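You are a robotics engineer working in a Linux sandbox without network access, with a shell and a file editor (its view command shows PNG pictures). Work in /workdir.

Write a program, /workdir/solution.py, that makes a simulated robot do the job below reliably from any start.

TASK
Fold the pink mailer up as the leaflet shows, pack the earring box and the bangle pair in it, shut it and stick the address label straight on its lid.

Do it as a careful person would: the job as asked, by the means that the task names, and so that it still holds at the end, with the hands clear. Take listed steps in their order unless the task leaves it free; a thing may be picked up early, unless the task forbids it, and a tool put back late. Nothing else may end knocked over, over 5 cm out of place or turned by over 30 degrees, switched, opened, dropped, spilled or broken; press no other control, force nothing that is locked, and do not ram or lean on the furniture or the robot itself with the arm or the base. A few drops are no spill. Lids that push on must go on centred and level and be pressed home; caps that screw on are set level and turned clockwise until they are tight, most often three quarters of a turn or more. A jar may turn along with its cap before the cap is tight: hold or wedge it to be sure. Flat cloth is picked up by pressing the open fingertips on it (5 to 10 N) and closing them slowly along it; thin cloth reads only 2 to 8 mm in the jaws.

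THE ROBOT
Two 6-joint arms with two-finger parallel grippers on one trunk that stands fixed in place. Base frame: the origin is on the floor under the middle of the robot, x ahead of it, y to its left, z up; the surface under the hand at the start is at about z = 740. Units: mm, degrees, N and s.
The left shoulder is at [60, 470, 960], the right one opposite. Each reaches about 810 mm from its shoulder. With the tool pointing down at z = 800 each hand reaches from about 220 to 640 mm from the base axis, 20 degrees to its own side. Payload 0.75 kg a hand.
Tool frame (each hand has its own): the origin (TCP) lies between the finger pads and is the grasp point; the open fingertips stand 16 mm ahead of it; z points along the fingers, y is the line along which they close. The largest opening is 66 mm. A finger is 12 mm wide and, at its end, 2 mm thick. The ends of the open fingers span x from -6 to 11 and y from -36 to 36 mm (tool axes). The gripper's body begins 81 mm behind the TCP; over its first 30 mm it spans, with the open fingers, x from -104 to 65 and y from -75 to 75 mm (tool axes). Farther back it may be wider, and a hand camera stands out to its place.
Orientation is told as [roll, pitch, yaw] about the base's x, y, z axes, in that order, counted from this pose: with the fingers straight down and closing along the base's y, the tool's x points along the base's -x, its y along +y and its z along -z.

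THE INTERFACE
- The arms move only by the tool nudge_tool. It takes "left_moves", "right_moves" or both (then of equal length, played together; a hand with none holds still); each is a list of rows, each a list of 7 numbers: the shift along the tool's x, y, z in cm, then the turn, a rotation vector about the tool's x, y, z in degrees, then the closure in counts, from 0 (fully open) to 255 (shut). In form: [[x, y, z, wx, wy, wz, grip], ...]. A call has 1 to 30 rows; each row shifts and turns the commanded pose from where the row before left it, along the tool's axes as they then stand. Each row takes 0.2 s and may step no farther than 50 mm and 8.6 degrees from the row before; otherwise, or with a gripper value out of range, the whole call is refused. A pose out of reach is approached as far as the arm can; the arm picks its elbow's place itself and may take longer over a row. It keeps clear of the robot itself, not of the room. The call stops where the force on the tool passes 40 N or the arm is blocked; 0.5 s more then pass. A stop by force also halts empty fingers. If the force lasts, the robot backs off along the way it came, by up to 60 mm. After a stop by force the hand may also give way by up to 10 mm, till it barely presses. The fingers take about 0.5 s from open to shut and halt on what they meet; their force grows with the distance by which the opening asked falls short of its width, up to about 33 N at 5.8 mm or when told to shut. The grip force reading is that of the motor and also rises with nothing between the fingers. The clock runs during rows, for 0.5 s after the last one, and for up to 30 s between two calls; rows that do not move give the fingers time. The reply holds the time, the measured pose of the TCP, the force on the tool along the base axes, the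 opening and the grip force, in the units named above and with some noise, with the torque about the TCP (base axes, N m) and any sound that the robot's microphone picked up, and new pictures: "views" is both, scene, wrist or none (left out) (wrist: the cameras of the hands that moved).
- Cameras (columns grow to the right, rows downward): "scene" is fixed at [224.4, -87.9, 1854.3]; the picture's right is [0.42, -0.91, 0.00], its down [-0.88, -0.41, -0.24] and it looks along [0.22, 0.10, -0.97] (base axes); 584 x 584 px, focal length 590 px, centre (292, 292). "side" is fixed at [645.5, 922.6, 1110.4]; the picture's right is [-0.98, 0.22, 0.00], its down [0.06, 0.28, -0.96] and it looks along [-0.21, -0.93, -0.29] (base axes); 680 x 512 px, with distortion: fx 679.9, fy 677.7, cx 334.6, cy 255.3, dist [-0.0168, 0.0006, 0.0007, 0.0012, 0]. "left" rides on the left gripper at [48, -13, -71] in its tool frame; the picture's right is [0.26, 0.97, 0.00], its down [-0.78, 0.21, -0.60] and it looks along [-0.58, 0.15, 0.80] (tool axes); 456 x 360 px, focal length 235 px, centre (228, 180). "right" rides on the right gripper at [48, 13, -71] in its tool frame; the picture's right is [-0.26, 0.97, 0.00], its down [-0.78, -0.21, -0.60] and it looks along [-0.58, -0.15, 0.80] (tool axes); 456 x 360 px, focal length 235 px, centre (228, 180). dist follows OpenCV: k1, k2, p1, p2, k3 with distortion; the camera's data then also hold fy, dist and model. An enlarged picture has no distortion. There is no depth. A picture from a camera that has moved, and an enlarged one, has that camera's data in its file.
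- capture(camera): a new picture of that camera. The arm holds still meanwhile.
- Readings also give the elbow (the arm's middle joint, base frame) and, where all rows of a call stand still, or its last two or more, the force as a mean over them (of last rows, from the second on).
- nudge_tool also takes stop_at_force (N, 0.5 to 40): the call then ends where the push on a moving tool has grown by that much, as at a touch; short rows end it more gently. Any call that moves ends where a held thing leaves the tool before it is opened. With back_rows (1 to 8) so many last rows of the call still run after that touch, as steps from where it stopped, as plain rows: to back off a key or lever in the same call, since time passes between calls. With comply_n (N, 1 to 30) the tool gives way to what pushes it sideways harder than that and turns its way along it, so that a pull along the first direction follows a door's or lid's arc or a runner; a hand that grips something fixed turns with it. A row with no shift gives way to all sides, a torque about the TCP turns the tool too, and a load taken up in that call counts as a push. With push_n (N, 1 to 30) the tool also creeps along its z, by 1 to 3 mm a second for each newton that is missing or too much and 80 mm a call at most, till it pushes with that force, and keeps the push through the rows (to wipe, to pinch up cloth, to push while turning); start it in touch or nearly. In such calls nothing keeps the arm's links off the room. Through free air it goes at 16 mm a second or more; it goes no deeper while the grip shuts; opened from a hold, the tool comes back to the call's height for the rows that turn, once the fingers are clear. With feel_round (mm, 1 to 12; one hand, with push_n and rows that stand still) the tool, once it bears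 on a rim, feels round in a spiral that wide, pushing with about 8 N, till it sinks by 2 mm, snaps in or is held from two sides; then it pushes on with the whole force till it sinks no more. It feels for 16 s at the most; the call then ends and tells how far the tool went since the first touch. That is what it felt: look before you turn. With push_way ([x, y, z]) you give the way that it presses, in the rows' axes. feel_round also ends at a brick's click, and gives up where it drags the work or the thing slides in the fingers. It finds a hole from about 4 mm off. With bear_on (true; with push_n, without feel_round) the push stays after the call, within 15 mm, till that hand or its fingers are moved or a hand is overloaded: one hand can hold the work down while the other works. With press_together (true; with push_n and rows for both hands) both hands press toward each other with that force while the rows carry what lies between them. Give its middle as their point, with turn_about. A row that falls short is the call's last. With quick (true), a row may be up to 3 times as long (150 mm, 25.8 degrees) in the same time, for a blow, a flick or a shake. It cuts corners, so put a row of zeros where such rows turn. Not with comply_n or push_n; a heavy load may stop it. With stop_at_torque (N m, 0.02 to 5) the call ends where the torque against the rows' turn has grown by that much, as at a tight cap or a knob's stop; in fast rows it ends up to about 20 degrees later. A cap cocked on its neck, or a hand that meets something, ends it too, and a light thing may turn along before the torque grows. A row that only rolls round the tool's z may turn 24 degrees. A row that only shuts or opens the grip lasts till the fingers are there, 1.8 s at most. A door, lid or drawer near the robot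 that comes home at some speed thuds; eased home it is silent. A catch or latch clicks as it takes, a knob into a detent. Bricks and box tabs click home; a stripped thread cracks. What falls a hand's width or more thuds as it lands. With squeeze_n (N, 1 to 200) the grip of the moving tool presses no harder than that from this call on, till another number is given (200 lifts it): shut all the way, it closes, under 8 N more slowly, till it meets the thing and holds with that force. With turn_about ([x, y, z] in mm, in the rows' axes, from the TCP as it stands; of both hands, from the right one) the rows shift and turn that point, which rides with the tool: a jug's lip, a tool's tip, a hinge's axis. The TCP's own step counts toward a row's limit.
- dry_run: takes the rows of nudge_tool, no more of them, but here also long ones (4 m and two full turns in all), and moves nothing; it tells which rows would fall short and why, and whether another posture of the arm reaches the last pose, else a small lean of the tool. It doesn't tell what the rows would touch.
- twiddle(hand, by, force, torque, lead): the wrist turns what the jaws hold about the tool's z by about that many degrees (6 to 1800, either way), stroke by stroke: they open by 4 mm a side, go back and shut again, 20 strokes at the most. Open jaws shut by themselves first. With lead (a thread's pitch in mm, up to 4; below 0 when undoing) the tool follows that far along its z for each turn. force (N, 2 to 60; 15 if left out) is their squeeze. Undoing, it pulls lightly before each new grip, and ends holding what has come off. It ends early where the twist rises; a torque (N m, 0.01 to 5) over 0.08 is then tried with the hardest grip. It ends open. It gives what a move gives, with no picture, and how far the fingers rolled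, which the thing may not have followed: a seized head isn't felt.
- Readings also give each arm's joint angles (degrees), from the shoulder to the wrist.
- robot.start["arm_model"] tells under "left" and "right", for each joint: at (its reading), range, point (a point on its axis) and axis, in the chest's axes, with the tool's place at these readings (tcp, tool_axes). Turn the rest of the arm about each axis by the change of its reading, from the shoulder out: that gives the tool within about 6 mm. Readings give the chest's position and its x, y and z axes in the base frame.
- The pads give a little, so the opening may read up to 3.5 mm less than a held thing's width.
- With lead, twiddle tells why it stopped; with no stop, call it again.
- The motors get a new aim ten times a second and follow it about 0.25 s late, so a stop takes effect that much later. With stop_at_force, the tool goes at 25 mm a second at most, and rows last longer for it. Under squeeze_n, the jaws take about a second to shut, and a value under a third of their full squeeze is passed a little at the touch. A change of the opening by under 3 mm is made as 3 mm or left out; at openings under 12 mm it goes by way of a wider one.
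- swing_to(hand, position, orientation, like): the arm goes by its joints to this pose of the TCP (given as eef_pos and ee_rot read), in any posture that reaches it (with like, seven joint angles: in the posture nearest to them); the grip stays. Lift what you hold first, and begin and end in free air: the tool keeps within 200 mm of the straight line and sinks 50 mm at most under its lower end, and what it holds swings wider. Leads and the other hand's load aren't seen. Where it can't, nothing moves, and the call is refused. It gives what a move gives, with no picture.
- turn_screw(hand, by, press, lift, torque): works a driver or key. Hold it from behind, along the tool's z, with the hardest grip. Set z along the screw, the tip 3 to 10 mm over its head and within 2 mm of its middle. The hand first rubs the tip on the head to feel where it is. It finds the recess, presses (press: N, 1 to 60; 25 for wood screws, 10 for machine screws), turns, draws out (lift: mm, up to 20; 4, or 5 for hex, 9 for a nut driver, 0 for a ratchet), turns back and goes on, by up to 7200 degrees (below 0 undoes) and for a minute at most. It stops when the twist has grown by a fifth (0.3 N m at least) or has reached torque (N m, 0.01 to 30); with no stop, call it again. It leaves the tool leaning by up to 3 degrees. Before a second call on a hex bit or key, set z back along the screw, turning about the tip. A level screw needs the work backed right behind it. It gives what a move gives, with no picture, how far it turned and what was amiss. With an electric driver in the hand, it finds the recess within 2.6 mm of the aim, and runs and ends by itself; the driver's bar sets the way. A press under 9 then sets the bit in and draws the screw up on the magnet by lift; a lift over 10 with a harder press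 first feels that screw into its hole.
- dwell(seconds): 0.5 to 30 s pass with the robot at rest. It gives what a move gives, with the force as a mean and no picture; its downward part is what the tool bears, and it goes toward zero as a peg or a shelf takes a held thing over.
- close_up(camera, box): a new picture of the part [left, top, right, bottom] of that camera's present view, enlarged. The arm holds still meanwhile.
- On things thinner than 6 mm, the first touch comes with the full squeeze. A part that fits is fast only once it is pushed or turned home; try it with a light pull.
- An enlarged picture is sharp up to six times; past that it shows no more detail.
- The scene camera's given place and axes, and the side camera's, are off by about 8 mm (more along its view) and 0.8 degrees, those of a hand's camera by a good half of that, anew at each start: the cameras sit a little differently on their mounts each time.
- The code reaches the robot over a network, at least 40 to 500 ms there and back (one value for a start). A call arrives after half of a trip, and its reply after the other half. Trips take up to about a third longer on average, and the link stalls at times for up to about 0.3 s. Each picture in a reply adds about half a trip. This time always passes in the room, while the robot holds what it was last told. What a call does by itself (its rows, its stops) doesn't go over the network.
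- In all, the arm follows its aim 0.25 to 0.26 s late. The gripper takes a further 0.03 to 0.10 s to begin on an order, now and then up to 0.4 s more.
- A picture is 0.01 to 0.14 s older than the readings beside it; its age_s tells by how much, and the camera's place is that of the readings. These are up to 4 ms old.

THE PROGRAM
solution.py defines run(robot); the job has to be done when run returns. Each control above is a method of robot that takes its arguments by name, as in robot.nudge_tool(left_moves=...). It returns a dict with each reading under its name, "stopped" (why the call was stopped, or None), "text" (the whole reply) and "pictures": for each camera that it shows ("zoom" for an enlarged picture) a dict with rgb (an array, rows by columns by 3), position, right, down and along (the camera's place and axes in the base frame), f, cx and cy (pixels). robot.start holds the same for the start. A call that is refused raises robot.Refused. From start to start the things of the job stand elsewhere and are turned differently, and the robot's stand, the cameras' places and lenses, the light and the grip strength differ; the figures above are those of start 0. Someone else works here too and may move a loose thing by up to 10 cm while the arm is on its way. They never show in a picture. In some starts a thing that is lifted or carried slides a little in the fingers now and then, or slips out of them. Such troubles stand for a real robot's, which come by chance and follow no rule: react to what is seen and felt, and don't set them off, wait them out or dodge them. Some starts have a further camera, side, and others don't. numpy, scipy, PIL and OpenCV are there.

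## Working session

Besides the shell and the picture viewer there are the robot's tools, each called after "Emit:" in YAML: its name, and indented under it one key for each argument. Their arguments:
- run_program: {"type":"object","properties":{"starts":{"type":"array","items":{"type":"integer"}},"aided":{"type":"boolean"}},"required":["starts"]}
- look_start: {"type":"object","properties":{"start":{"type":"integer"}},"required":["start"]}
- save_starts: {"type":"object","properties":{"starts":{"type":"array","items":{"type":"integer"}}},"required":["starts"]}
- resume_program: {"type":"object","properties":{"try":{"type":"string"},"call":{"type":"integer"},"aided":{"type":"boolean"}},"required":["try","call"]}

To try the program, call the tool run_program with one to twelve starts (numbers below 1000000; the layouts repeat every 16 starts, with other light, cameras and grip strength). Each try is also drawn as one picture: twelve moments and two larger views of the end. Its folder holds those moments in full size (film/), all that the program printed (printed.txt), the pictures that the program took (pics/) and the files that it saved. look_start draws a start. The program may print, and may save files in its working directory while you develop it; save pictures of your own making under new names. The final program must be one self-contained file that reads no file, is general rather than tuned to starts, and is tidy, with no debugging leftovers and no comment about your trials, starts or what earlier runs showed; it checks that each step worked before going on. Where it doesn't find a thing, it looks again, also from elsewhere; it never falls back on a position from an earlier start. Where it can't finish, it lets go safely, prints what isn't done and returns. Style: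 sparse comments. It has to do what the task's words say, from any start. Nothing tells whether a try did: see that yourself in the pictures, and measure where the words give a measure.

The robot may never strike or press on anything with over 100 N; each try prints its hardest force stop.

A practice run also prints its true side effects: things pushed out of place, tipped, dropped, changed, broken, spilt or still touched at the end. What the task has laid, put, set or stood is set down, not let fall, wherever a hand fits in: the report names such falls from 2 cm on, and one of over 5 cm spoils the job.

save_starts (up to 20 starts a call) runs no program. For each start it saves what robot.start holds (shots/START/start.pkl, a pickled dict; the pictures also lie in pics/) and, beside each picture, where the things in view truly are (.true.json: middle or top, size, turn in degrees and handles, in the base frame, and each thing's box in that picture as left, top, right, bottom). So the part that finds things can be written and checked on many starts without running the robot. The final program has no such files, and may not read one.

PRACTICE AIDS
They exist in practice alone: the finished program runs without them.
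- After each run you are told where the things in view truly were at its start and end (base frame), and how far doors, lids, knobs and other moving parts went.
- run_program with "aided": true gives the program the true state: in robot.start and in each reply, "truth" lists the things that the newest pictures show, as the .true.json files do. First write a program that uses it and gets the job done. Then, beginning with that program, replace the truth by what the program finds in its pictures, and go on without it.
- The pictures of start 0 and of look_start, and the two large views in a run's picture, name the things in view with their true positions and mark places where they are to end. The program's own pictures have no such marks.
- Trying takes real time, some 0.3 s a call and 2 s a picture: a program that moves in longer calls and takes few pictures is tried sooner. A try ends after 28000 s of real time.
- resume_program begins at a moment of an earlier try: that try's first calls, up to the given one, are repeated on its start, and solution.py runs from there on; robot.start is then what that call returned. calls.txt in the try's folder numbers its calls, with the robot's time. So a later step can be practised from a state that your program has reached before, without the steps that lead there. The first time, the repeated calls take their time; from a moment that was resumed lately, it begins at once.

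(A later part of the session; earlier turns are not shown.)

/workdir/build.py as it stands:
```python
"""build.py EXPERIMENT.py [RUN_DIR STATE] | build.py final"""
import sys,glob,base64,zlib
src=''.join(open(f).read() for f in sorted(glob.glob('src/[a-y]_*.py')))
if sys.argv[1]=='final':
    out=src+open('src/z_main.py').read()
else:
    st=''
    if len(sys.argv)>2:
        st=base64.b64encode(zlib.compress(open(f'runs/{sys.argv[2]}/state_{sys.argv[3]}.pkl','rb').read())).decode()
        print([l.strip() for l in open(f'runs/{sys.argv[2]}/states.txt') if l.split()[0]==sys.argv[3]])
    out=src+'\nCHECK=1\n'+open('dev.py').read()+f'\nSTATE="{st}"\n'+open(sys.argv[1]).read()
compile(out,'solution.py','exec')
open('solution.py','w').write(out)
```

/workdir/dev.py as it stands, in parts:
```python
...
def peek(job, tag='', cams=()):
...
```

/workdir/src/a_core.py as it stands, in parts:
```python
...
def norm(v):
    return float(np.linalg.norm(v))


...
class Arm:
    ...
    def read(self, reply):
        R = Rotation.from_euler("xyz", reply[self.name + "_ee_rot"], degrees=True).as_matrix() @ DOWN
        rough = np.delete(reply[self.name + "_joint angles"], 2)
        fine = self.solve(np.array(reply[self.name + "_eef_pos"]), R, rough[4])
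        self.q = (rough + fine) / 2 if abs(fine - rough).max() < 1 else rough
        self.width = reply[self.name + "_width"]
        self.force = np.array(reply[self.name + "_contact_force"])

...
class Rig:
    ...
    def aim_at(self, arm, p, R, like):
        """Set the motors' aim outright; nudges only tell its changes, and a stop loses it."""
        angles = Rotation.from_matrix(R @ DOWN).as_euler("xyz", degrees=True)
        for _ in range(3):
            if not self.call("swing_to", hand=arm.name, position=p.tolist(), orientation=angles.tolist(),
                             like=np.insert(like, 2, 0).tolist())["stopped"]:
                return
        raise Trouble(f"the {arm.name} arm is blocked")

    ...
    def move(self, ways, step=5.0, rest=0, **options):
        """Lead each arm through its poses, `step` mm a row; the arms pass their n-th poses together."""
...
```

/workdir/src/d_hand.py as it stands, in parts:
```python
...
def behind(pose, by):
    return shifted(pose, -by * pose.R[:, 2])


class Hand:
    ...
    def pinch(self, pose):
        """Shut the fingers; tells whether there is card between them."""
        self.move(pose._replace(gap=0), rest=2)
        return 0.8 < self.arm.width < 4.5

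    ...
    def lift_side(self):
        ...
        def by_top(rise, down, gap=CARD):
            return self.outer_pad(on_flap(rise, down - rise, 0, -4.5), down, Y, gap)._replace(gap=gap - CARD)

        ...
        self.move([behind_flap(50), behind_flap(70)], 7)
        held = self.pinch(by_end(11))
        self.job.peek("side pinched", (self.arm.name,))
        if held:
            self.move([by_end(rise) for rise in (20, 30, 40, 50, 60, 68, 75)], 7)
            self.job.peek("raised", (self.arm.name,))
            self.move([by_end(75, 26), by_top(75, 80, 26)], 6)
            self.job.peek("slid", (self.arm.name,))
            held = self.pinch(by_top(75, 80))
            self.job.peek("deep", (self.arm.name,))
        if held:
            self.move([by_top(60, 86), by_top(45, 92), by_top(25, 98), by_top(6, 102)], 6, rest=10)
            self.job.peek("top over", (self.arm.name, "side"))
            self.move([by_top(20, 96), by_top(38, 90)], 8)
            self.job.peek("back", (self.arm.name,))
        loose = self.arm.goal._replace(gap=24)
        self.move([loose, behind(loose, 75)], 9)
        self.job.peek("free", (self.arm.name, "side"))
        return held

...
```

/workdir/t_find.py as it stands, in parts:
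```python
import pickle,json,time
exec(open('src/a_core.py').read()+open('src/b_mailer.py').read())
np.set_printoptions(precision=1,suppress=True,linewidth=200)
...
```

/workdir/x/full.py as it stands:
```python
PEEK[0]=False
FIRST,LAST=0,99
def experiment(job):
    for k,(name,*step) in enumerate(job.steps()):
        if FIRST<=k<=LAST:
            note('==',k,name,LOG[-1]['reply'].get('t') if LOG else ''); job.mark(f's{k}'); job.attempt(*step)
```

```bash
cd /workdir && cat dev.py nn.sh nt.sh lg.py mont.py; cat mock.py t14.py
```

```text
# ================= development layer
import re, pickle, io, base64, zlib, sys, traceback, time
np.set_printoptions(precision=1, suppress=True, linewidth=200)
LOG = []
NCALL = [0]
TRUTH = {}
SEEN = {}
_call = Rig.call


def _logged(self, name, **k):
    NCALL[0] += 1
    try:
        r = _call(self, name, **k)
    except Exception as e:
        LOG.append(dict(n=NCALL[0], name=name, refused=str(e)))
        raise
    e = dict(n=NCALL[0], name=name, args=k, reply={a: b for a, b in r.items() if a != 'pictures'},
             here={a.name: tuple(a.here) for a in self.arms}, goal={a.name: tuple(a.goal) for a in self.arms},
             q={a.name: a.q.copy() for a in self.arms}, qc={a.name: a.solve(*a.aim, a.q[4]) for a in self.arms}, cams={})
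    for c, pic in (r.get('pictures') or {}).items():
        cam = Camera.of(pic)
        if c in ('left', 'right'):
            cam = getattr(self, c).camera(pic)
        elif c == 'scene' or k.get('camera') == 'scene':
            cam = cam._replace(R=self.scene.R, p=self.scene.p)
        e['cams'][c] = tuple(cam._replace(rgb=None))
    tr = r.get('truth')
    if tr and r.get('pictures'):
        for t in (tr['things'] if isinstance(tr, dict) else tr):
            TRUTH[t['name']] = dict(t, n=NCALL[0])
    LOG.append(e)
    snd = [l for l in r.get('text', '').split('\n') if re.search('sound|click|thud|hear|stopp', l, re.I)]
    if snd:
        note('  SOUND', snd)
    return r


Rig.call = _logged
SHORT = {'front wall': 'F', 'back wall': 'B', 'lid': 'lid', 'tuck flap': 'tuck'}
for _s in ('left', 'right'):
    for _a, _b in [('outer wall', 'o'), ('wall top', 't'), ('inner wall', 'i'), ('front ear', 'fe'), ('back ear', 'be'), ('lid wing', 'w')]:
        SHORT[f'{_s} {_a}'] = _s[0].upper() + _b


def note(*a):
    with open('notes.txt', 'a') as f:
        print(f'{NCALL[0]}', ' '.join(' '.join(map(str, a)).replace('[ ', '[').split(' ')).replace('  ', ' ').replace('  ', ' '), file=f)


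def arms_note(job, tag=''):
    out = []
    for a in job.rig.arms:
        if job.mailer is not None and norm(job.mailer.own(a.here.p)) < 530 and norm(a.here.p - SEEN.get(a.name, 0)) + abs(a.width - SEEN.get(a.name + 'w', 0)) > 0.7:
            SEEN[a.name], SEEN[a.name + 'w'] = a.here.p, a.width
            out.append(f'{a.name[0].upper()} {job.mailer.own(a.here.p)} miss {a.miss @ job.mailer.R} w {a.width} F {np.round(a.force @ job.mailer.R).astype(int)}')
    snd = [l for l in LOG[-1].get('reply', {}).get('text', '').split('\n') if l and not l.startswith(('left_', 'right_', 'chest', 't:')) and 'joints allow' not in l] if LOG else ''
    note(tag, ' | '.join(out), snd or '')


def peek(job, tag='', cams=()):
    n0 = NCALL[0]
    arms_note(job, tag)
    if not cams or not PEEK[0]:
        return
    for c in cams:
        if isinstance(c, str) and c == 'side' and job.side_pic is None:
            c = 'scene'
        if isinstance(c, str) and c == 'side':
            cam = Camera.of(job.side_pic)
            px = cam.project(job.mailer.at([0, 20, 50]))
            h = 170 * cam.f / norm(cam.p - job.mailer.at([0, 0, 0]))
            x0, y0 = np.clip(px[0] - 1.2 * h, 0, 680 - 2.4 * h), np.clip(px[1] - .9 * h, 0, 512 - 1.8 * h)
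            job.rig.call('close_up', camera='side', box=[int(x0), int(y0), int(x0 + 2.4 * h), int(y0 + 1.8 * h)])
        elif isinstance(c, Place):
            job.rig.overview(c.at([[-70, -70, 0], [70, 70, 0], [70, -70, 0], [-70, 70, 0]]))
            if job.side_pic is not None:
                cam = Camera.of(job.side_pic); px = cam.project(c.p); h = max(70 * cam.f / norm(cam.p - c.p), 45)
                x0, y0 = np.clip(px[0] - 1.2 * h, 0, 680 - 2.4 * h), np.clip(px[1] - .9 * h, 0, 512 - 1.8 * h)
                job.rig.call('close_up', camera='side', box=[int(x0), int(y0), int(x0 + 2.4 * h), int(y0 + 1.8 * h)])
        elif not isinstance(c, str):
            job.rig.overview(job.mailer.at(c))
        elif c == 'scene':
            job.rig.overview(job.mailer.at([[-220, -120, 0], [220, -120, 0], [-150, 200, 0], [150, 200, 0]]))
        else:
            job.rig.call('capture', camera=c)
    truth_note(job, n0)


PEEK = [True]


def seen(job, m, spans, share):
    old, job.mailer = job.mailer, m
    truth_note(job, NCALL[0] - 3, f'look {m.x:.0f} {m.y:.0f} {m.yaw:.1f} s={share:.2f} ' + ' '.join(f'{nm(k)}={m.folds[k]:.0f}' for k in spans or ()))
    job.mailer = old


def nm(k): return {'front':'F','back':'B'}.get(k,k) if isinstance(k,str) else ('R' if k[1]>0 else 'L')+''.join(w[0] for w in k[0].split())


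def truth_note(job, n0, head='  '):
    if not TRUTH:
        return head.strip() and note(head)
    s = ' '.join(f"{SHORT.get(k[12:], k[12:])}={v['now']:.0f}" for k, v in sorted(TRUTH.items()) if v['n'] > n0 and 'now' in v and abs(v['now']) >= 1)
    m = TRUTH.get('pink mailer')
    l = TRUTH.get('address label')
    if l and l['n'] > n0 and job.mailer.folds['lid'] > 45:
        s += f" LABEL {l['centre']} {job.mailer.own(l['centre'])} yaw {l['yaw']} tilt {l.get('tilt')} z {l.get('foot_top_z')} size {l['size']}"
    note(head, 'T:', s, '|', m and m['n'] > n0 and f"{job.mailer.own(m['centre'])} {wrap(m['yaw'] - job.mailer.yaw):.0f} {m.get('tilt')}")


class _P(pickle.Pickler):
    def persistent_id(self, o):
        if isinstance(o, type) and globals().get(o.__name__) is o and o.__module__ == Job.__module__:
            return 'c:' + o.__name__
        if o is ROBOT[0]:
            return 'robot'
        if isinstance(o, np.ndarray) and o.ndim == 3 and o.dtype == np.uint8 and o.size > 1e5:
            return 'img:%d,%d,%d' % o.shape


class _U(pickle.Unpickler):
    def persistent_load(self, i):
        if i == 'robot':
            return ROBOT[0]
        if i.startswith('img:'):
            return np.zeros([int(v) for v in i[4:].split(',')], np.uint8)
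        return globals()[i[2:]]


ROBOT = [None]


def checkpoint(job, name):
    b = io.BytesIO()
    job.rig.heard = ''
    _P(b).dump((NCALL[0], job))
    open(f'state_{name}.pkl', 'wb').write(b.getvalue())
    open('states.txt', 'a').write(f'{name} {NCALL[0]}\n')


Job.peek, Job.seen, Job.mark = peek, seen, checkpoint


def run(robot):
    ROBOT[0] = robot
    try:
        if STATE:
            NCALL[0], job = _U(io.BytesIO(zlib.decompress(base64.b64decode(STATE)))).load()
        else:
            job = Job(Rig(robot))
            job.side_pic = robot.start['pictures'].get('side')
        try:
            experiment(job)
        finally:
            checkpoint(job, 'end')
    except Exception:
        note(traceback.format_exc())
        print(traceback.format_exc()[-600:])
    finally:
        pickle.dump(LOG, open('log.pkl', 'wb'))


def _hexa(a, b, step=9):
    """surface points of the solid between two rectangles (x0,x1,y0,y1,z)"""
    a, b = np.array(a, float), np.array(b, float); out = []
    n = int(abs(a[4] - b[4]) / step) + 2
    for k, t in enumerate(np.linspace(0, 1, n)):
        x0, x1, y0, y1, z = a + t * (b - a)
        xs, ys = np.linspace(x0, x1, int(abs(x1 - x0) / step) + 2), np.linspace(y0, y1, int(abs(y1 - y0) / step) + 2)
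        out += [(x, y, z) for i, x in enumerate(xs) for j, y in enumerate(ys) if k in (0, n - 1) or i in (0, len(xs) - 1) or j in (0, len(ys) - 1)]
    return np.array(out)


_FINGER = np.vstack([_hexa((-1.5, 8.5, 0, 2.4, 16), (-28, 22, 4.5, 27, -43), 5), _hexa((-28, 22, 4.5, 27, -43), (-20, 20, 5, 27, -81))])
_BODY = {s: dict(rail=_hexa((-38, 38, -75, 75, -81), (-38, 38, -75, 75, -112)), body=_hexa((-35, 35, -40, 40, -112), (-30, 30, -30, 30, -225), 14),
                 d405=np.vstack([_hexa((-108, -66, -22, 22, -81), (-116, -70, -22, 22, -130)), _hexa((-66, -30, -15, 15, -105), (-66, -30, -15, 15, -150))]),
                 cam=_hexa((42, 65, -13 * s - 12, -13 * s + 12, -64), (42, 65, -13 * s - 12, -13 * s + 12, -92))) for s in (1, -1)}


def hand_parts(arm, pose):
    f = _FINGER + [0, pose.gap / 2, 0]
    parts = dict(_BODY[arm.side], fingers=np.vstack([f, f * [1, -1, 1]]))
    return {k: (v - TIP) @ pose.R.T + pose.p for k, v in parts.items()}


def clearance(job, poses):
    from scipy.spatial import cKDTree
    P = {a: hand_parts(a, p) for a, p in poses.items()}
    out = {}
    for a, parts in P.items():
        body = np.vstack([v for k, v in parts.items() if k != 'fingers'])
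        out['table ' + a.name] = body[:, 2].min() - TABLE
        out['plate ' + a.name] = np.maximum(body[:, 0] - 178, body[:, 2] - 834).min()
    A, B = [np.vstack(list(p.values())) for p in P.values()]
    out['hands'] = cKDTree(A).query(B)[0].min()
    return out


_play = Rig.play


def _checked(self, tracks, **k):
    worst = {}
    n = max(map(len, tracks.values()))
    for i in list(range(0, n, 3)) + [n - 1]:
        poses = {a: a.pose_at(*tracks[a][min(i, len(tracks[a]) - 1)]) if a in tracks and norm(a.miss) < 5 else a.here for a in self.arms}
        for key, v in clearance(None, poses).items():
            worst[key] = min(worst.get(key, 1e9), v)
    bad = {k: round(v) for k, v in worst.items() if v < (20 if k == 'hands' else 8)}
    if bad:
        note('  TIGHT', bad)
    return _play(self, tracks, **k)


if 'CHECK' in globals():
    Rig.play = _checked
#!/bin/bash
# compact notes: truth on the same line
W=400 ./nt.sh "$@" | sed -E 's/ \| R [^T]*$//; s/ (Lw|Rw|lid)=-?[12]\b//g; s/ (Rbe|Rfe)=-[0-9]+//g' | awk '{printf "%s%s", ($2=="T:"?" ":"\n"), $0}' | cut -c1-${WW:-190}; echo
#!/bin/bash
# nt.sh RUN [from-call [to-call]]
awk -v a=${2:-0} -v b=${3:-99999} '{ if ($1 ~ /^[0-9]+$/) n=$1; if (n>=a && n<=b) print }' runs/$1/notes.txt | grep -v -E '^ *(File|~|\^)|^[0-9]+ sight' | sed -E 's/\["(right|left) joints allow[^"]*"\]//; s/np.float64//; s/array//g; s/ (Lbe|Lfe|Rbe|Rfe|Lo|Ro|F)=(89|90|91)//g' | cut -c1-${W:-200}
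"""lg.py RUN STATE from to : the calls in the mailer's axes"""
from off import *
run,st,a,b=sys.argv[1],sys.argv[2],int(sys.argv[3]),int(sys.argv[4])
m=state(run,st).mailer
if len(sys.argv)>5: m=Mailer(*map(float,sys.argv[5:8]))
for e in log(run):
    if a<=e['n']<=b and 'args' in e:
        out=[]
        for arm in ('left','right'):
            if arm+'_moves' in e['args'] or e['args'].get('hand')==arm:
                h,g=Pose(*e['here'][arm]),Pose(*e['goal'][arm])
                out.append(f"{arm[0]} n={len(e['args'].get(arm+'_moves',[]))} {m.own(h.p)} miss {(h.p-g.p)@m.R} rot {turn_of(h.R@g.R.T)@m.R} w {h.gap} F {np.round(np.array(e['reply'][arm+'_contact_force'])@m.R).astype(int)}")
        tf=true_folds(e) if e['cams'] else {}
        print(e['n'],e['name'][:5],' | '.join(out).replace('[ ','[').replace('  ',' ').replace('  ',' '),' '.join(f'{nm(k)}={v:.0f}' for k,v in tf.items() if abs(v)>1))
import sys
from PIL import Image, ImageDraw
def mont(files,out,cols=3,size=None,label=True):
    ims=[Image.open(f).convert('RGB') for f in files]
    if size: ims=[i.resize((int(i.width*size/max(i.size)),int(i.height*size/max(i.size))),Image.LANCZOS) for i in ims]
    w=max(i.width for i in ims);h=max(i.height for i in ims)
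    rows=(len(ims)+cols-1)//cols
    W=Image.new('RGB',(w*min(cols,len(ims)),h*rows))
    for k,i in enumerate(ims):
        W.paste(i,(w*(k%cols),h*(k//cols)))
        if label:
            d=ImageDraw.Draw(W); t=files[k].split('/')[-1][:-4]
            d.rectangle([w*(k%cols),h*(k//cols),w*(k%cols)+6*len(t)+4,h*(k//cols)+12],fill=(0,0,0))
            d.text((w*(k%cols)+2,h*(k//cols)),t,fill=(255,255,0))
    W.save(out)
if __name__=='__main__':
    mont(sys.argv[4:],sys.argv[1],int(sys.argv[2]),int(sys.argv[3]) or None)
"""kinematic dry run of the job's steps on all layouts"""
from lay import *
import sys
def rect(c,yaw,x0,x1,y0,y1): return Mailer(c[0],c[1],yaw).at([[x0,y0,0],[x1,y0,0],[x1,y1,0],[x0,y1,0]])
def boxes(T):
    b,g,l=T['earring box'],T['bangle pair'],T['address label']
    mid=(np.array(b['centre'])+g['centre'])/2
    return dict(board=(Mailer(mid[0],mid[1],g['yaw']),(-60,60,-100,100,11)),box=(Mailer(*b['centre'][:2],b['yaw']),(-25,25,-25,25,30)),
      bangle=(Mailer(*g['centre'][:2],g['yaw']),(-31,31,-31,31,32)),feeder=(Mailer(*l['centre'][:2],l['yaw']),(-60,60,-5,113,75)),label=(Mailer(*l['centre'][:2],l['yaw']),(-25,25,-35,35,76)))
def corners(B): m,(x0,x1,y0,y1,_)=B; return m.at([[x0,y0,0],[x1,y0,0],[x1,y1,0],[x0,y1,0]])
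class MockRig(Rig):
    def setup(self,T): self.B=boxes(T); self.worst={}; self.t=0; self.phase=''; self.trace=[]; self.skip=set(); return self
    def call(self,name,**k): self.t+=k.get('seconds',0.5); return {}
    def rec(self,k,v):
        if v<self.worst.get((self.phase,k),1e9): self.worst[self.phase,k]=v
    def check(self,qs,moving):
        poses={a:a.pose_at(*qs[a]) for a in self.arms}
        for k,v in clearance(None,poses).items(): self.rec(k,v-(10 if k=='hands' else 0))
        for a in moving:
            q=qs[a][0]; lim=np.minimum(q-a.LOW,a.HIGH-q); self.rec(f'{a.name} J{lim.argmin()+1}',lim.min()+7.5); self.rec(f'{a.name} sing',abs(q[4]))
            self.rec(f'{a.name} reach',(q[2]-11.3)/2)
            P=np.vstack(list(hand_parts(a,poses[a]).values()))
            for k,(m,(x0,x1,y0,y1,h)) in self.B.items():
                if k in self.skip: continue
                u=m.own(P); self.rec(f'{a.name} {k}',np.max([x0-u[:,0],u[:,0]-x1,y0-u[:,1],u[:,1]-y1,u[:,2]-h],0).min())
    def swing(self,arm,q):
        self.t+=4; self.swings=getattr(self,'swings',0)+1; g=arm.goal.gap
        arm.q=q; arm.restart(q,q,g)
    def play(self,tracks,**o):
        self.heard+='click'; n=max(map(len,tracks.values())); self.t+=0.2*n+0.7*((n+29)//30)
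        for i in list(range(0,n,2))+[n-1]:
            qs={a:tracks[a][min(i,len(tracks[a])-1)] if a in tracks else (a.q_goal,a.goal.gap) for a in self.arms}
            self.check(qs,tracks); self.trace.append((self.phase,{a.name:a.pose_at(*qs[a]) for a in tracks}))
        for a,tr in tracks.items():
            for (q0,_),(q1,_) in zip([(a.q_goal,0)]+tr,tr): self.rec(f'{a.name} jump',25-abs(q1-q0).max())
            a.q=a.q_goal=tr[-1][0]; a.goal=a.pose_at(*tr[-1]); a.width=max(tr[-1][1],getattr(self,"w",1.9))
def mock(n):
    S=pickle.load(open(f'shots/{n}/start.pkl','rb'))
    class R: start=S
    T=LAY[n]; rig=MockRig(R()).setup(T); job=Job(rig); m=T['pink mailer']; job.mailer=Mailer(*m['centre'][:2],m['yaw'])
    job.look=lambda *a,**k: job.mailer.folds; job.peek=job.mark=lambda *a,**k: None
    for a in rig.arms: rig.swing(a,a.joints(Pose(np.array([280.,510*a.side,1020]),DOWN,OPEN)))
    ring=lambda c: np.vstack([np.linspace(a,b,12) for a,b in zip(c,np.roll(c,-1,0))])
    job.feeder,job.board=ring(corners(rig.B['feeder'])),ring(corners(rig.B['board'])); job.goods=np.array([T[k]['centre'] for k in ('earring box','bangle pair')])
    return job
def report(job,lim=12):
    out={}
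    for (ph,k),v in job.rig.worst.items():
        if v<lim: out.setdefault(ph,[]).append(f'{k}={v:.0f}')
    return ' | '.join(f'{p}: '+', '.join(v).replace('left','L').replace('right','R') for p,v in out.items())
from mock import *
import mock as M, off
SRC=''.join(open(f).read() for f in sorted(glob.glob('src/[a-y]_*.py'))).split(chr(10))
G=Job.__init__.__globals__
G['note']=G['truth_note']=lambda *a,**k: None
_rec=MockRig.rec
WHERE={}
def rec(self,k,v):
    if v<self.worst.get((self.phase,k),1e9):
        WHERE[self.phase,k]=[f'{f.name}:{SRC[f.lineno-1].strip()[:90] if f.filename.startswith(chr(60)) else 0}' for f in traceback.extract_stack() if f.name not in('rec','check','play','<module>','move','travel')][-2:]
    _rec(self,k,v)
MockRig.rec=rec
for n in (map(int,sys.argv[1:]) if sys.argv[1:] else range(16)):
    job=mock(n); rig=job.rig; L,R=job.hands; ys=[]; T=LAY[n]
    for sh in (*GOODS,LABEL): t=T[sh.name]; job.places[sh.name]=Place(*t['centre'][:2],t['yaw'],t['foot_top_z'][0])
    rig.look=lambda arm: None; rig.overview=lambda *a: None
    G['find_shape']=lambda cam,sh,*a: job.places[sh.name]
    def look_in(sh,job=job):
        x=-29 if sh is BANGLES else 36 if job.packed(sh) else 17
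        job.places[sh.name]=Place(*job.mailer.at([x,6,0])[:2],-90)
    job.look_in=look_in; cl=[0]
    def close_look(sh,p,r): cl[0]+=1; return None if cl[0]==2 else p
    job.close_look=close_look
    _take=job.take
    def take(sh):
        rig.skip|={'box' if sh is EARRING_BOX else 'bangle'}; rig.w=GRIPS[sh.name].width; s=set(rig.skip); rig.skip|={'board'}; r=_take(sh); return r
    job.take=take
    try:
        for k,(name,f,*a) in list(enumerate(job.steps()))[1:]:
            rig.phase=f's{k}'
            if k==7: rig.skip-={'board'}; rig.w=1.9
            if k==9: rig.skip|={'label'}
            f(*a); ys.append(job.mailer.y)
    except Trouble as e: print('TROUBLE',rig.phase,e,[SRC[f.lineno-1].strip()[:90] for f in traceback.extract_tb(sys.exc_info()[2])[1:4]])
    l=T['address label']
    print(n,np.round(ys)[[i for i in (0,1,2,3,6) if i<len(ys)]],f't={rig.t:.0f} sw={rig.swings}',l['centre'],l['yaw'])
    for (ph,k),v in rig.worst.items():
        if v<5: print('   ',ph,k,round(v),WHERE[ph,k])
```

```bash
cd /workdir && python3 - <<'E'
import re
p='src/a_core.py'; s=open(p).read()
s=s.replace('''        for _ in range(3):
            if norm(arm.miss) < 0.8 or norm(arm.force) > 9:''','''        for enough in (1.0, 1.4, 2.0):
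            if norm(arm.miss) < enough or norm(arm.force) > 9:''')
open(p,'w').write(s)
p='src/d_hand.py'; s=open(p).read()
old=s[s.index('            held = self.pinch(by_top(75, 80))'):s.index('        loose = self.arm.goal._replace(gap=24)\n        self.move([loose, behind(loose, 75)], 9)')]
new='''        if held and self.pinch(by_top(75, 80)):
            self.job.peek("deep", (self.arm.name,))
            self.move([by_top(60, 86), by_top(45, 92), by_top(25, 98), by_top(6, 102)], 6, rest=10)
            self.job.peek("top over", (self.arm.name, "side"))
            self.move([by_top(20, 96), by_top(38, 90)], 8)
            self.job.peek("back", (self.arm.name,))
'''
s=s.replace(old,new)
open(p,'w').write(s)
E
sed -n '/def lift_side/,/def roll_side/p' src/d_hand.py; python3 build.py x/full.py
```

```text
    def lift_side(self):
        """Break a side flap's three creases; tells whether it was gripped."""
        def behind_flap(fold):
            return self.outer_pad(on_flap(0, fold / 6, fold * 5 / 6, 60) - 22 * ray(70), 70, Y, 30)

        def by_end(rise, gap=CARD):
            down = 70 + rise / 7.5
            return self.outer_pad(on_flap(rise, (down - rise) / 6, (down - rise) * 5 / 6, 26), down, Y, gap)._replace(gap=gap - CARD)

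        def by_top(rise, down, gap=CARD):
            return self.outer_pad(on_flap(rise, down - rise, 0, -4.5), down, Y, gap)._replace(gap=gap - CARD)

        ahead = [behind_flap(50), by_end(11), by_top(70, 78), by_top(6, 102)]
        self.pry([150, -22, 0], 62, Y, 60, ahead)
        self.pry([150, -22, 0], 62, Y, 36, ahead, let_go=False)
        self.move([behind_flap(50), behind_flap(70)], 7)
        held = self.pinch(by_end(11))
        self.job.peek("side pinched", (self.arm.name,))
        if held:
            self.move([by_end(rise) for rise in (20, 30, 40, 50, 60, 68, 75)], 7)
            self.job.peek("raised", (self.arm.name,))
            self.move([by_end(75, 26), by_top(75, 80, 26)], 6)
            self.job.peek("slid", (self.arm.name,))
        if held and self.pinch(by_top(75, 80)):
            self.job.peek("deep", (self.arm.name,))
            self.move([by_top(60, 86), by_top(45, 92), by_top(25, 98), by_top(6, 102)], 6, rest=10)
            self.job.peek("top over", (self.arm.name, "side"))
            self.move([by_top(20, 96), by_top(38, 90)], 8)
            self.job.peek("back", (self.arm.name,))
        loose = self.arm.goal._replace(gap=24)
        self.move([loose, behind(loose, 75)], 9)
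        self.job.peek("free", (self.arm.name, "side"))
        return held

    def roll_side(self):
```

Emit:
run_program:
  starts: [15,3]
  aided: true

```text
start 15: the program ran to its end; ended at 1062 s after 500 calls; force stops 1, the hardest at 40 N; side effects: none; picture: runs/057_start15/film.png
truly, at the start (base frame, mm): pink mailer middle [382.0, -136.0, 741.0], turned -109.0 degrees; earring box middle [479.0, 177.0, 760.0], turned -115.0 degrees; pink mailer inside top [386.0, -137.0, 743.0], turned -109.0 degrees; bangle pair middle [388.0, 230.0, 761.0], turned -121.0 degrees; address label middle [429.0, -462.0, 815.0], turned -115.0 degrees; pink mailer right back ear middle [427.0, -259.0, 741.0], turned to 0.0 degrees (shut 90.0, open 0.0); pink mailer right outer wall middle [345.0, -245.0, 741.0], turned to -0.0 degrees (shut 90.0, open 0.0); pink mailer right lid wing middle [507.0, -278.0, 741.0], turned to 0.0 degrees (shut 90.0, open 0.0); pink mailer right wall top middle [334.0, -278.0, 741.0], turned to -0.0 degrees (shut 90.0, open 0.0); pink mailer back wall middle [461.0, -162.0, 741.0], turned to -0.0 degrees (shut 90.0, open 0.0); pink mailer right inner wall middle [323.0, -310.0, 741.0], turned to -0.0 degrees (shut 90.0, open 0.0); pink mailer lid middle [538.0, -188.0, 741.0], turned to -0.0 degrees (shut 90.0, open 0.0); pink mailer left front ear middle [338.0, -12.0, 741.0], turned to -0.0 degrees (shut 90.0, open 0.0); pink mailer right front ear middle [272.0, -207.0, 741.0], turned to -0.0 degrees (shut 90.0, open 0.0); pink mailer left inner wall middle [441.0, 39.0, 741.0], turned to -0.0 degrees (shut 90.0, open 0.0); order board middle [431.0, 205.0, 745.0], turned -121.0 degrees
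truly, at the end (base frame, mm): pink mailer middle [389.0, 13.0, 741.0], turned -108.0 degrees; earring box middle [381.0, -22.0, 752.0], turned 164.0 degrees; pink mailer inside top [393.0, 11.0, 743.0], turned -108.0 degrees; bangle pair middle [407.0, 44.0, 753.0], turned -127.0 degrees; address label middle [429.0, -462.0, 815.0], turned -115.0 degrees; label feeder middle [473.0, -482.0, 777.0], turned -115.0 degrees; pink mailer left lid wing middle [439.0, 71.0, 855.0], turned to 92.4 degrees (shut 90.0, open 0.0); pink mailer tuck flap middle [417.0, 4.0, 918.0], turned to 60.0 degrees (shut 90.0, open 0.0); pink mailer right lid wing middle [395.0, -64.0, 855.0], turned to 91.4 degrees (shut 90.0, open 0.0); pink mailer left wall top middle [414.0, 89.0, 805.0], turned to 82.2 degrees (shut 90.0, open 0.0); pink mailer left front ear middle [387.0, 98.0, 772.0], turned to 89.7 degrees (shut 90.0, open 0.0); order board middle [432.0, 204.0, 745.0], turned -121.0 degrees; pink mailer right wall top middle [364.0, -64.0, 805.0], turned to 80.9 degrees (shut 90.0, open 0.0); pink mailer left outer wall middle [415.0, 92.0, 773.0], turned to 89.6 degrees (shut 90.0, open 0.0); pink mailer left inner wall middle [413.0, 85.0, 775.0], turned to 97.1 degrees (shut 90.0, open 0.0); pink mailer right back ear middle [392.0, -72.0, 772.0], turned to 89.5 degrees (shut 90.0, open 0.0)
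truly, parts that move: pink mailer right back ear turns from 90 (shut) to 0 (open) degrees: 0 at the start, -25.7 to 167.8 on the way, 89.5 at the end; pink mailer right outer wall turns from 90 (shut) to 0 (open) degrees: -0 at the start, -2.7 to 90.4 on the way, 89.6 at the end; pink mailer right lid wing turns from 90 (shut) to 0 (open) degrees: 0 at the start, 0 to 170.3 on the way, 91.4 at the end; pink mailer right wall top turns from 90 (shut) to 0 (open) degrees: -0 at the start, -0.5 to 98.4 on the way, 80.9 at the end; pink mailer back wall turns from 90 (shut) to 0 (open) degrees: -0 at the start, -0.1 to 146.1 on the way, 89.6 at the end; pink mailer right inner wall turns from 90 (shut) to 0 (open) degrees: -0 at the start, -0 to 108.9 on the way, 98.4 at the end; pink mailer lid turns from 90 (shut) to 0 (open) degrees: -0 at the start, -1.9 to 3.4 on the way, -0.5 at the end; pink mailer left front ear turns from 90 (shut) to 0 (open) degrees: -0 at the start, -43 to 163.3 on the way, 89.7 at the end
ine 170, in entry
    present, other = track(self.q_goal[4]), track(-self.q_goal[4])
                     ~~~~~^^^^^^^^^^^^^^^^
  File "solution.py", line 167, in track
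    q = np.unwrap([self.solve(pose.p - pose.R @ TIP, pose.R, branch) - self.offset for pose in poses], period=360, axis=0)
                   ~~~~~~~~~~^^^^^^^^^^^^^^^^^^^^^^^^^^^^^^^^^^^^^^^
  File "solution.py", line 138, in solve
    arm = self.wrist_to(p - self.HAND * R[:, 2])
  File "solution.py", line 130, in wrist_to
    raise Trouble(f"out of the {self.name} arm's reach")
<run_path>.Trouble: out of the left arm's reach

start 3: the program ran to its end; ended at 1131 s after 505 calls; force stops 0; side effects: none; picture: runs/057_start3/film.png
truly, at the start (base frame, mm): pink mailer middle [362.0, 34.0, 741.0], turned -92.0 degrees; earring box middle [585.0, 383.0, 760.0], turned -49.0 degrees; pink mailer inside top [366.0, 33.0, 743.0], turned -92.0 degrees; bangle pair middle [499.0, 322.0, 761.0], turned -55.0 degrees; address label middle [447.0, -332.0, 815.0], turned -85.0 degrees; pink mailer left inner wall middle [369.0, 217.0, 741.0], turned to -0.0 degrees (shut 90.0, open 0.0); pink mailer left wall top middle [368.0, 183.0, 741.0], turned to -0.0 degrees (shut 90.0, open 0.0); pink mailer left outer wall middle [366.0, 148.0, 741.0], turned to -0.0 degrees (shut 90.0, open 0.0); pink mailer left front ear middle [284.0, 139.0, 741.0], turned to -0.0 degrees (shut 90.0, open 0.0); pink mailer left back ear middle [447.0, 133.0, 741.0], turned to 0.0 degrees (shut 90.0, open 0.0); pink mailer left lid wing middle [530.0, 122.0, 741.0], turned to 0.0 degrees (shut 90.0, open 0.0); pink mailer front wall middle [279.0, 37.0, 741.0], turned to 0.0 degrees (shut 90.0, open 0.0); pink mailer right front ear middle [277.0, -66.0, 741.0], turned to -0.0 degrees (shut 90.0, open 0.0); pink mailer back wall middle [445.0, 30.0, 741.0],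 turned to -0.0 degrees (shut 90.0, open 0.0); order board middle [540.0, 351.0, 745.0], turned -55.0 degrees; pink mailer right outer wall middle [358.0, -81.0, 741.0], turned to -0.0 degrees (shut 90.0, open 0.0)
truly, at the end (base frame, mm): pink mailer middle [304.0, 94.0, 741.0], turned -87.0 degrees; earring box middle [310.0, 56.0, 752.0], turned -84.0 degrees; pink mailer inside top [308.0, 94.0, 743.0], turned -87.0 degrees; bangle pair middle [306.0, 128.0, 753.0], turned -81.0 degrees; address label middle [302.0, 72.0, 804.0], turned -91.0 degrees; order board middle [540.0, 351.0, 745.0], turned -55.0 degrees; pink mailer left wall top middle [300.0, 174.0, 805.0], turned to 81.3 degrees (shut 90.0, open 0.0); pink mailer left outer wall middle [300.0, 177.0, 773.0], turned to 89.6 degrees (shut 90.0, open 0.0); pink mailer left back ear middle [328.0, 175.0, 771.0], turned to 89.5 degrees (shut 90.0, open 0.0); pink mailer left inner wall middle [300.0, 170.0, 775.0], turned to 97.9 degrees (shut 90.0, open 0.0); pink mailer left front ear middle [271.0, 173.0, 772.0], turned to 89.5 degrees (shut 90.0, open 0.0); pink mailer left lid wing middle [302.0, 165.0, 779.0], turned to 92.3 degrees (shut 90.0, open 0.0); pink mailer lid middle [304.0, 94.0, 802.0], turned to 91.5 degrees (shut 90.0, open 0.0); pink mailer back wall middle [355.0, 97.0, 773.0], turned to 91.1 degrees (shut 90.0, open 0.0); pink mailer tuck flap middle [255.0, 92.0, 772.0], turned to 88.1 degrees (shut 90.0, open 0.0); pink mailer front wall middle [252.0, 91.0, 773.0], turned to 89.3 degrees (shut 90.0, open 0.0)
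truly, parts that move: pink mailer left inner wall turns from 90 (shut) to 0 (open) degrees: -0 at the start, -0 to 108.9 on the way, 97.9 at the end; pink mailer left wall top turns from 90 (shut) to 0 (open) degrees: -0 at the start, -0.3 to 98.6 on the way, 81.3 at the end; pink mailer left outer wall turns from 90 (shut) to 0 (open) degrees: -0 at the start, -0.5 to 90.6 on the way, 89.6 at the end; pink mailer left front ear turns from 90 (shut) to 0 (open) degrees: -0 at the start, -43.9 to 168.6 on the way, 89.5 at the end; pink mailer left back ear turns from 90 (shut) to 0 (open) degrees: 0 at the start, -40.2 to 163.1 on the way, 89.5 at the end; pink mailer left lid wing turns from 90 (shut) to 0 (open) degrees: 0 at the start, -9.8 to 171.8 on the way, 92.3 at the end; pink mailer front wall turns from 90 (shut) to 0 (open) degrees: 0 at the start, 0 to 148.6 on the way, 89.3 at the end; pink mailer right front ear turns from 90 (shut) to 0 (open) degrees: -0 at the start, -37.3 to 163.4 on the way, 89.5 at the end
```

```bash
cd /workdir; cat runs/057_start15/states.txt | tr '\n' ' '; echo; ./nn.sh 057_start15 | grep -v -E '^[0-9]+ (pried|released|ear over|drawn|ironed|low|raised|slid|back|free|deep|top over|side pinched|wing|tuck)' | cut -c1-230
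```

```text
s0 0 s1 53 s2 141 s3 177 earsl 210 liftedl 234 s4 248 earsr 278 liftedr 298 s5 316 s6 380 s7 403 s8 438 tuck 458 wing 468 tuck 482 wing 482 tuck 494 wing 494 end 500 

0 == 0 find the things 
52 survey [([0.3, -0.1, 0.6, 0.6, 0.2, 0.4]), ([0.4, 0.1, -0.2, -2.1, 3.2, -1.4])] [('earring box', ([473.8, 171.5, 751. ]), -23), ('bangle pair', ([384.1, 225.5, 751. ]), 0), ('address labe
53 look 375 -139 -109.0 s=0.96 T: | [-5. 5.6 1. ] 0 0
53 == 1 fold the back wall up None
54 look 375 -139 -109.0 s=0.97 B=-0 T: | [-5. 5.6 1. ] 0 0
65 look 329 -92 -98.6 s=0.98 T: | [-4.5 5.7 2. ] 1 0
73 look 325 -90 -97.2 s=0.97 T: | [-4. 5.8 2. ] 0 0
80 look 322 -90 -95.7 s=0.98 T: | [-4. 6.1 2. ] 1 0
87 look 319 -91 -94.9 s=0.97 T: | [-4.1 6.4 2. ] 1 0
94 look 317 -91 -94.0 s=0.97 T: | [-4.1 6.4 2. ] -0 0
94 TROUBLE Traceback (most recent call last):
 return step(*arguments)
 self.drag(x, self.lane(x, -20, 242, 234))
 raise Trouble("the blank does not slide into place")
<run_path>.Trouble: the blank does not slide into place

99 look 317 -91 -94.0 s=0.97 B=-0 T: | [-4. 6.3 2. ] -0 0
106 look 315 -91 -92.7 s=0.97 T: | [-3.2 6.1 2. ] 1 0
113 look 312 -91 -91.4 s=0.98 T: | [-2.8 6.5 2. ] 0 0
139 look 313 -90 -91.4 s=0.70 B=87 T: B=86 Rfe=1 Rw=3 | [-3. 6.3 2. ] 0 0
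141 == 2 fold the front wall up 266.8
142 look 312 -91 -91.5 s=0.71 F=0 T: Lbe=-12 Rw=3 | [-2.8 5.7 2. ] 0 0
150 look 361 -137 -88.8 s=0.59 T: Lbe=-12 | [-2.6 7.1 2. ] 1 0
175 look 366 -137 -90.8 s=0.38 T: B=82 F=88 Rw=3 | [-3.4 8. 2. ] 1 0
177 == 3 lock the left side wall 355.0
179 look 365 -138 -90.6 s=0.39 T: Lbe=-12 Lfe=-16 | [-3.3 8. 2. ] -0 0
185 look 367 -138 -90.7 s=0.65 B=82 Lbe=-12 Lfe=-16 T: B=82 Lfe=-16 Rw=3 | [-3.1 6.8 2. ] 1 0
195 look 367 -139 -90.7 s=0.61 B=73 Lbe=98 Lfe=-15 T: B=72 Lbe=97 Lfe=-16 Rw=3 | [-3. 6.2 2. ] 1 0
202 look 367 -139 -90.7 s=0.55 B=88 Lbe=98 Lfe=-15 T: B=87 Lbe=97 Lfe=-16 Rw=4 | [-3.3 6.3 2. ] 1 0
210 look 366 -140 -90.7 s=0.55 B=88 Lbe=98 Lfe=96 T: B=87 Lbe=97 Lfe=95 Rw=4 | [-3.7 6.5 2. ] 1 0
234 look 368 -81 -91.1 s=0.28 T: B=85 Lbe=97 Lfe=95 Rw=4 | [-3.6 5.6 2. ] 0 0
240  SOUND ['stopped in row 8 (left hand): the held thing left the tool; the commanded pose is now the measured one']
244  SOUND ['heard: click']
244 squeezed L [-81.1 -19.4 2.8] miss [0.6 0.6 1.2] w 10.7 F [-2 -2 3] ['heard: click']
248 == 4 lock the right side wall 526.5
250 look 366 -80 -90.7 s=0.36 T: Rw=4 | [-3.1 6.5 1. ] -0 0
261 look 368 -6 -90.4 s=0.55 B=90 T: B=89 Li=97 Lt=82 | [-3.3 5. 2. ] 0 0
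269 look 368 -6 -90.4 s=0.50 B=91 Rbe=99 T: B=90 Li=97 Lt=82 Rbe=97 | [-4. 5.9 2. ] 0 0
278 look 368 -6 -90.2 s=0.52 B=91 Rbe=98 Rfe=96 T: B=90 Li=97 Lt=82 Rbe=97 Rfe=95 | [-3.7 5.6 2. ] 0 0
306  SOUND ['stopped in row 10 (right hand): the held thing left the tool; the commanded pose is now the measured one']
309 squeezed L [-35.7 -53.1 43.9] miss [4.8 6.3 13.3] w 2.5 F [1 0 14]
312  SOUND ['heard: click']
312 squeezed L [-35.9 -52.4 43.9] miss [4.6 7. 13.3] w 2.5 F [0 0 14]
316 == 5 pack the earring box 697.5
318 look 371 -5 -90.7 s=0.36 lid=0 T: Li=97 Lt=82 Rw=3 | [-3.2 5.4 1. ] 1 0
323 seen earring box (([-0.8, 0.5, -3.9]), -2, 747) [479.0, 177.0, 760.0]
326  SOUND ['stopped in row 1 (left hand): the force on the tool passed its limit at 40 N (the readings are from after the stop); the commanded pose is now the measured one']
326 TROUBLE ay}, step=step, **options)
 self.play({arm: track[1:] + track[-1:] * rest for arm, track in tracks.items()}, **options)
 return _play(self, tracks, **k)
 raise Trouble(f"the arm was stopped: {reply['stopped']}")
<run_path>.Trouble: the arm was stopped: stopped in row 1 (left hand): the force on the tool passed its limit at 40 N (the readings are from after the stop); the commanded pose is now the me

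335 look 381 -34 -108.2 s=0.36 T: B=90 Ri=99 Rw=3 Rt=80 | [-4.9 3.8 1. ] 0 0
339 seen earring box (([-3.9, -0.1, -0.3]), -1, 747) [476.0, 176.0, 760.0]
344 gripped L [-225.8 20.1 11.8] miss [-0.3 0.3 -0. ] w 48.4 F [0 0 5]
347  SOUND ['stopped in row 7 (left hand): the held thing left the tool; the commanded pose is now the measured one']
352 down L [20.2 11.3 22.6] miss [3.2 3.3 16.2] w 0.0 F [-6 -8 17] ['stops so far: 1, the hardest at 40 N']
352 TROUBLE Traceback (most recent call last):
 return step(*arguments)
 self.put(shape)
 raise Trouble(f"the {shape.name} does not go down into the mailer")
<run_path>.Trouble: the earring box does not go down into the mailer

365 look 383 -37 -108.3 s=0.36 T: Ri=99 Rw=3 Rt=80 | [-4.9 4.7 1. ] 0 0
368 seen earring box None [387.0, -50.0, 752.0]
378 lies earring box (([36.4, 1.2, 2.9]), 2) [29.9 7.8 12. ] 378  T: B=90 Lt=82 Ri=99 Rw=3 Rt=80 | [-4.9 4.7 1. ] 0 0
380 == 6 pack the bangle pair 832.3
382 look 383 -37 -108.3 s=0.36 T: Lt=82 Ri=99 Rw=3 Rt=80 | [-5. 4.7 1. ] 0 0
385 seen bangle pair (([-1.4, 0.9, -3.6]), 15, 747) [389.0, 230.0, 761.0]
390 gripped L [-221.1 -77.4 16.2] miss [1. 2. 0.8] w 2.7 F [0 -2 2]
396 down L [-2.5 7.6 8.7] miss [-1.3 -0.4 -0.7] w 2.7 F [-3 -4 2] ['stops so far: 1, the hardest at 40 N']
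401 lies bangle pair (([-32.7, 5.1, 2.9]), 18) [-38.8 11.4 13. ] 401  T: B=90 Li=97 Lt=82 Ri=99 Rw=3 Rt=80 | [-2.8 4.4 1. ] 0 0
403 == 7 fold the lid's right wing 871.9
405 look 383 -39 -108.2 s=0.41 Rw=4 T: Lt=82 Ri=99 Rw=3 Rt=80 | [-4.6 4.2 1. ] 0 0
420 look 383 8 -108.0 s=0.41 Rw=4 T: Li=97 Lt=82 | [-5.2 4.3 1. ] 0 0
436 look 383 9 -108.0 s=0.35 Rw=94 T: B=90 Li=97 Lt=82 | [-4.8 3.8 1. ] 0 0
438 == 8 shut the lid 942.2
440 look 383 9 -108.0 s=0.39 tuck=-0 T: Li=97 Lt=82 Rw=92 | [-4.8 3.8 1. ] 0 0
458 look 384 8 -108.0 s=0.40 lid=-0 tuck=65 T: B=90 Lt=82 Ri=99 Rw=92 Rt=80 tuck=60 | [-4.9 3.8 1. ] 0 0
468 look 384 8 -108.3 s=0.38 lid=0 tuck=60 Lw=94 T: B=90 Lw=92 Ri=99 Rw=92 Rt=81 tuck=60 | [-5.2 4. 2. ] 0 0
469 TROUBLE File "solution.py", line 1867, in _checked
 return _play(self, tracks, **k)
 reply = self.call("nudge_tool", views="none", **moves, **options)
 r = _call(self, name, **k)
 arm.read(reply)
 fine = self.solve(np.(reply[self.name + "_eef_pos"]), R, rough[4])
 arm = self.wrist_to(p - self.HAND * R[:, 2])
 raise Trouble(f"out of the {self.name} arm's reach")
<run_path>.Trouble: out of the left arm's reach

477 look 383 9 -108.4 s=0.35 tuck=65 T: Li=97 Lw=92 Lt=82 Rw=92 Rt=81 tuck=60 | [-5. 4.3 1. ] 0 0
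482 TROUBLE ~^^^^^^^
 q = arm.entry(poses)
 present, other = track(self.q_goal[4]), track(-self.q_goal[4])
 q = np.unwrap([self.solve(pose.p - pose.R @ TIP, pose.R, branch) - self.offset for pose in poses], period=360, axis=0)
 arm = self.wrist_to(p - self.HAND * R[:, 2])
 raise Trouble(f"out of the {self.name} arm's reach")
<run_path>.Trouble: out of the left arm's reach

490 look 383 9 -108.4 s=0.36 tuck=65 T: Li=97 Lw=92 Lt=82 Rw=91 Rt=81 tuck=60 | [-5.1 4.4 1. ] 0 0
494 TROUBLE ~^^^^^^^
 q = arm.entry(poses)
 present, other = track(self.q_goal[4]), track(-self.q_goal[4])
 q = np.unwrap([self.solve(pose.p - pose.R @ TIP, pose.R, branch) - self.offset for pose in poses], period=360, axis=0)
 arm = self.wrist_to(p - self.HAND * R[:, 2])
 raise Trouble(f"out of the {self.name} arm's reach")
<run_path>.Trouble: out of the left arm's reach

500 Traceback (most recent call last):
 experiment(job)
 note('==',k,name,LOG[-1]['reply'].get('t') if LOG else ''); job.mark(f's{k}'); job.attempt(*step)
 return step(*arguments)
 self.fold("lid", self.left.tuck_in, 76, 90, spans)
 move()
 self.approach(shifted(first, 50 * Z), closing[-1], on_lid(180, 0))
 self.rig.travel({self.arm: (self.prepare(poses), poses[0].gap)})
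 q = arm.entry(poses)
 present, other = track(self.q_goal[4]), track(-self.q_goal[4])
 q = np.unwrap([self.solve(pose.p - pose.R @ TIP, pose.R, branch) - self.offset for pose in poses], period=360, axis=0)
 arm = self.wrist_to(p - self.HAND * R[:, 2])
 raise Trouble(f"out of the {self.name} arm's reach")
<run_path>.Trouble: out of the left arm's reach
```

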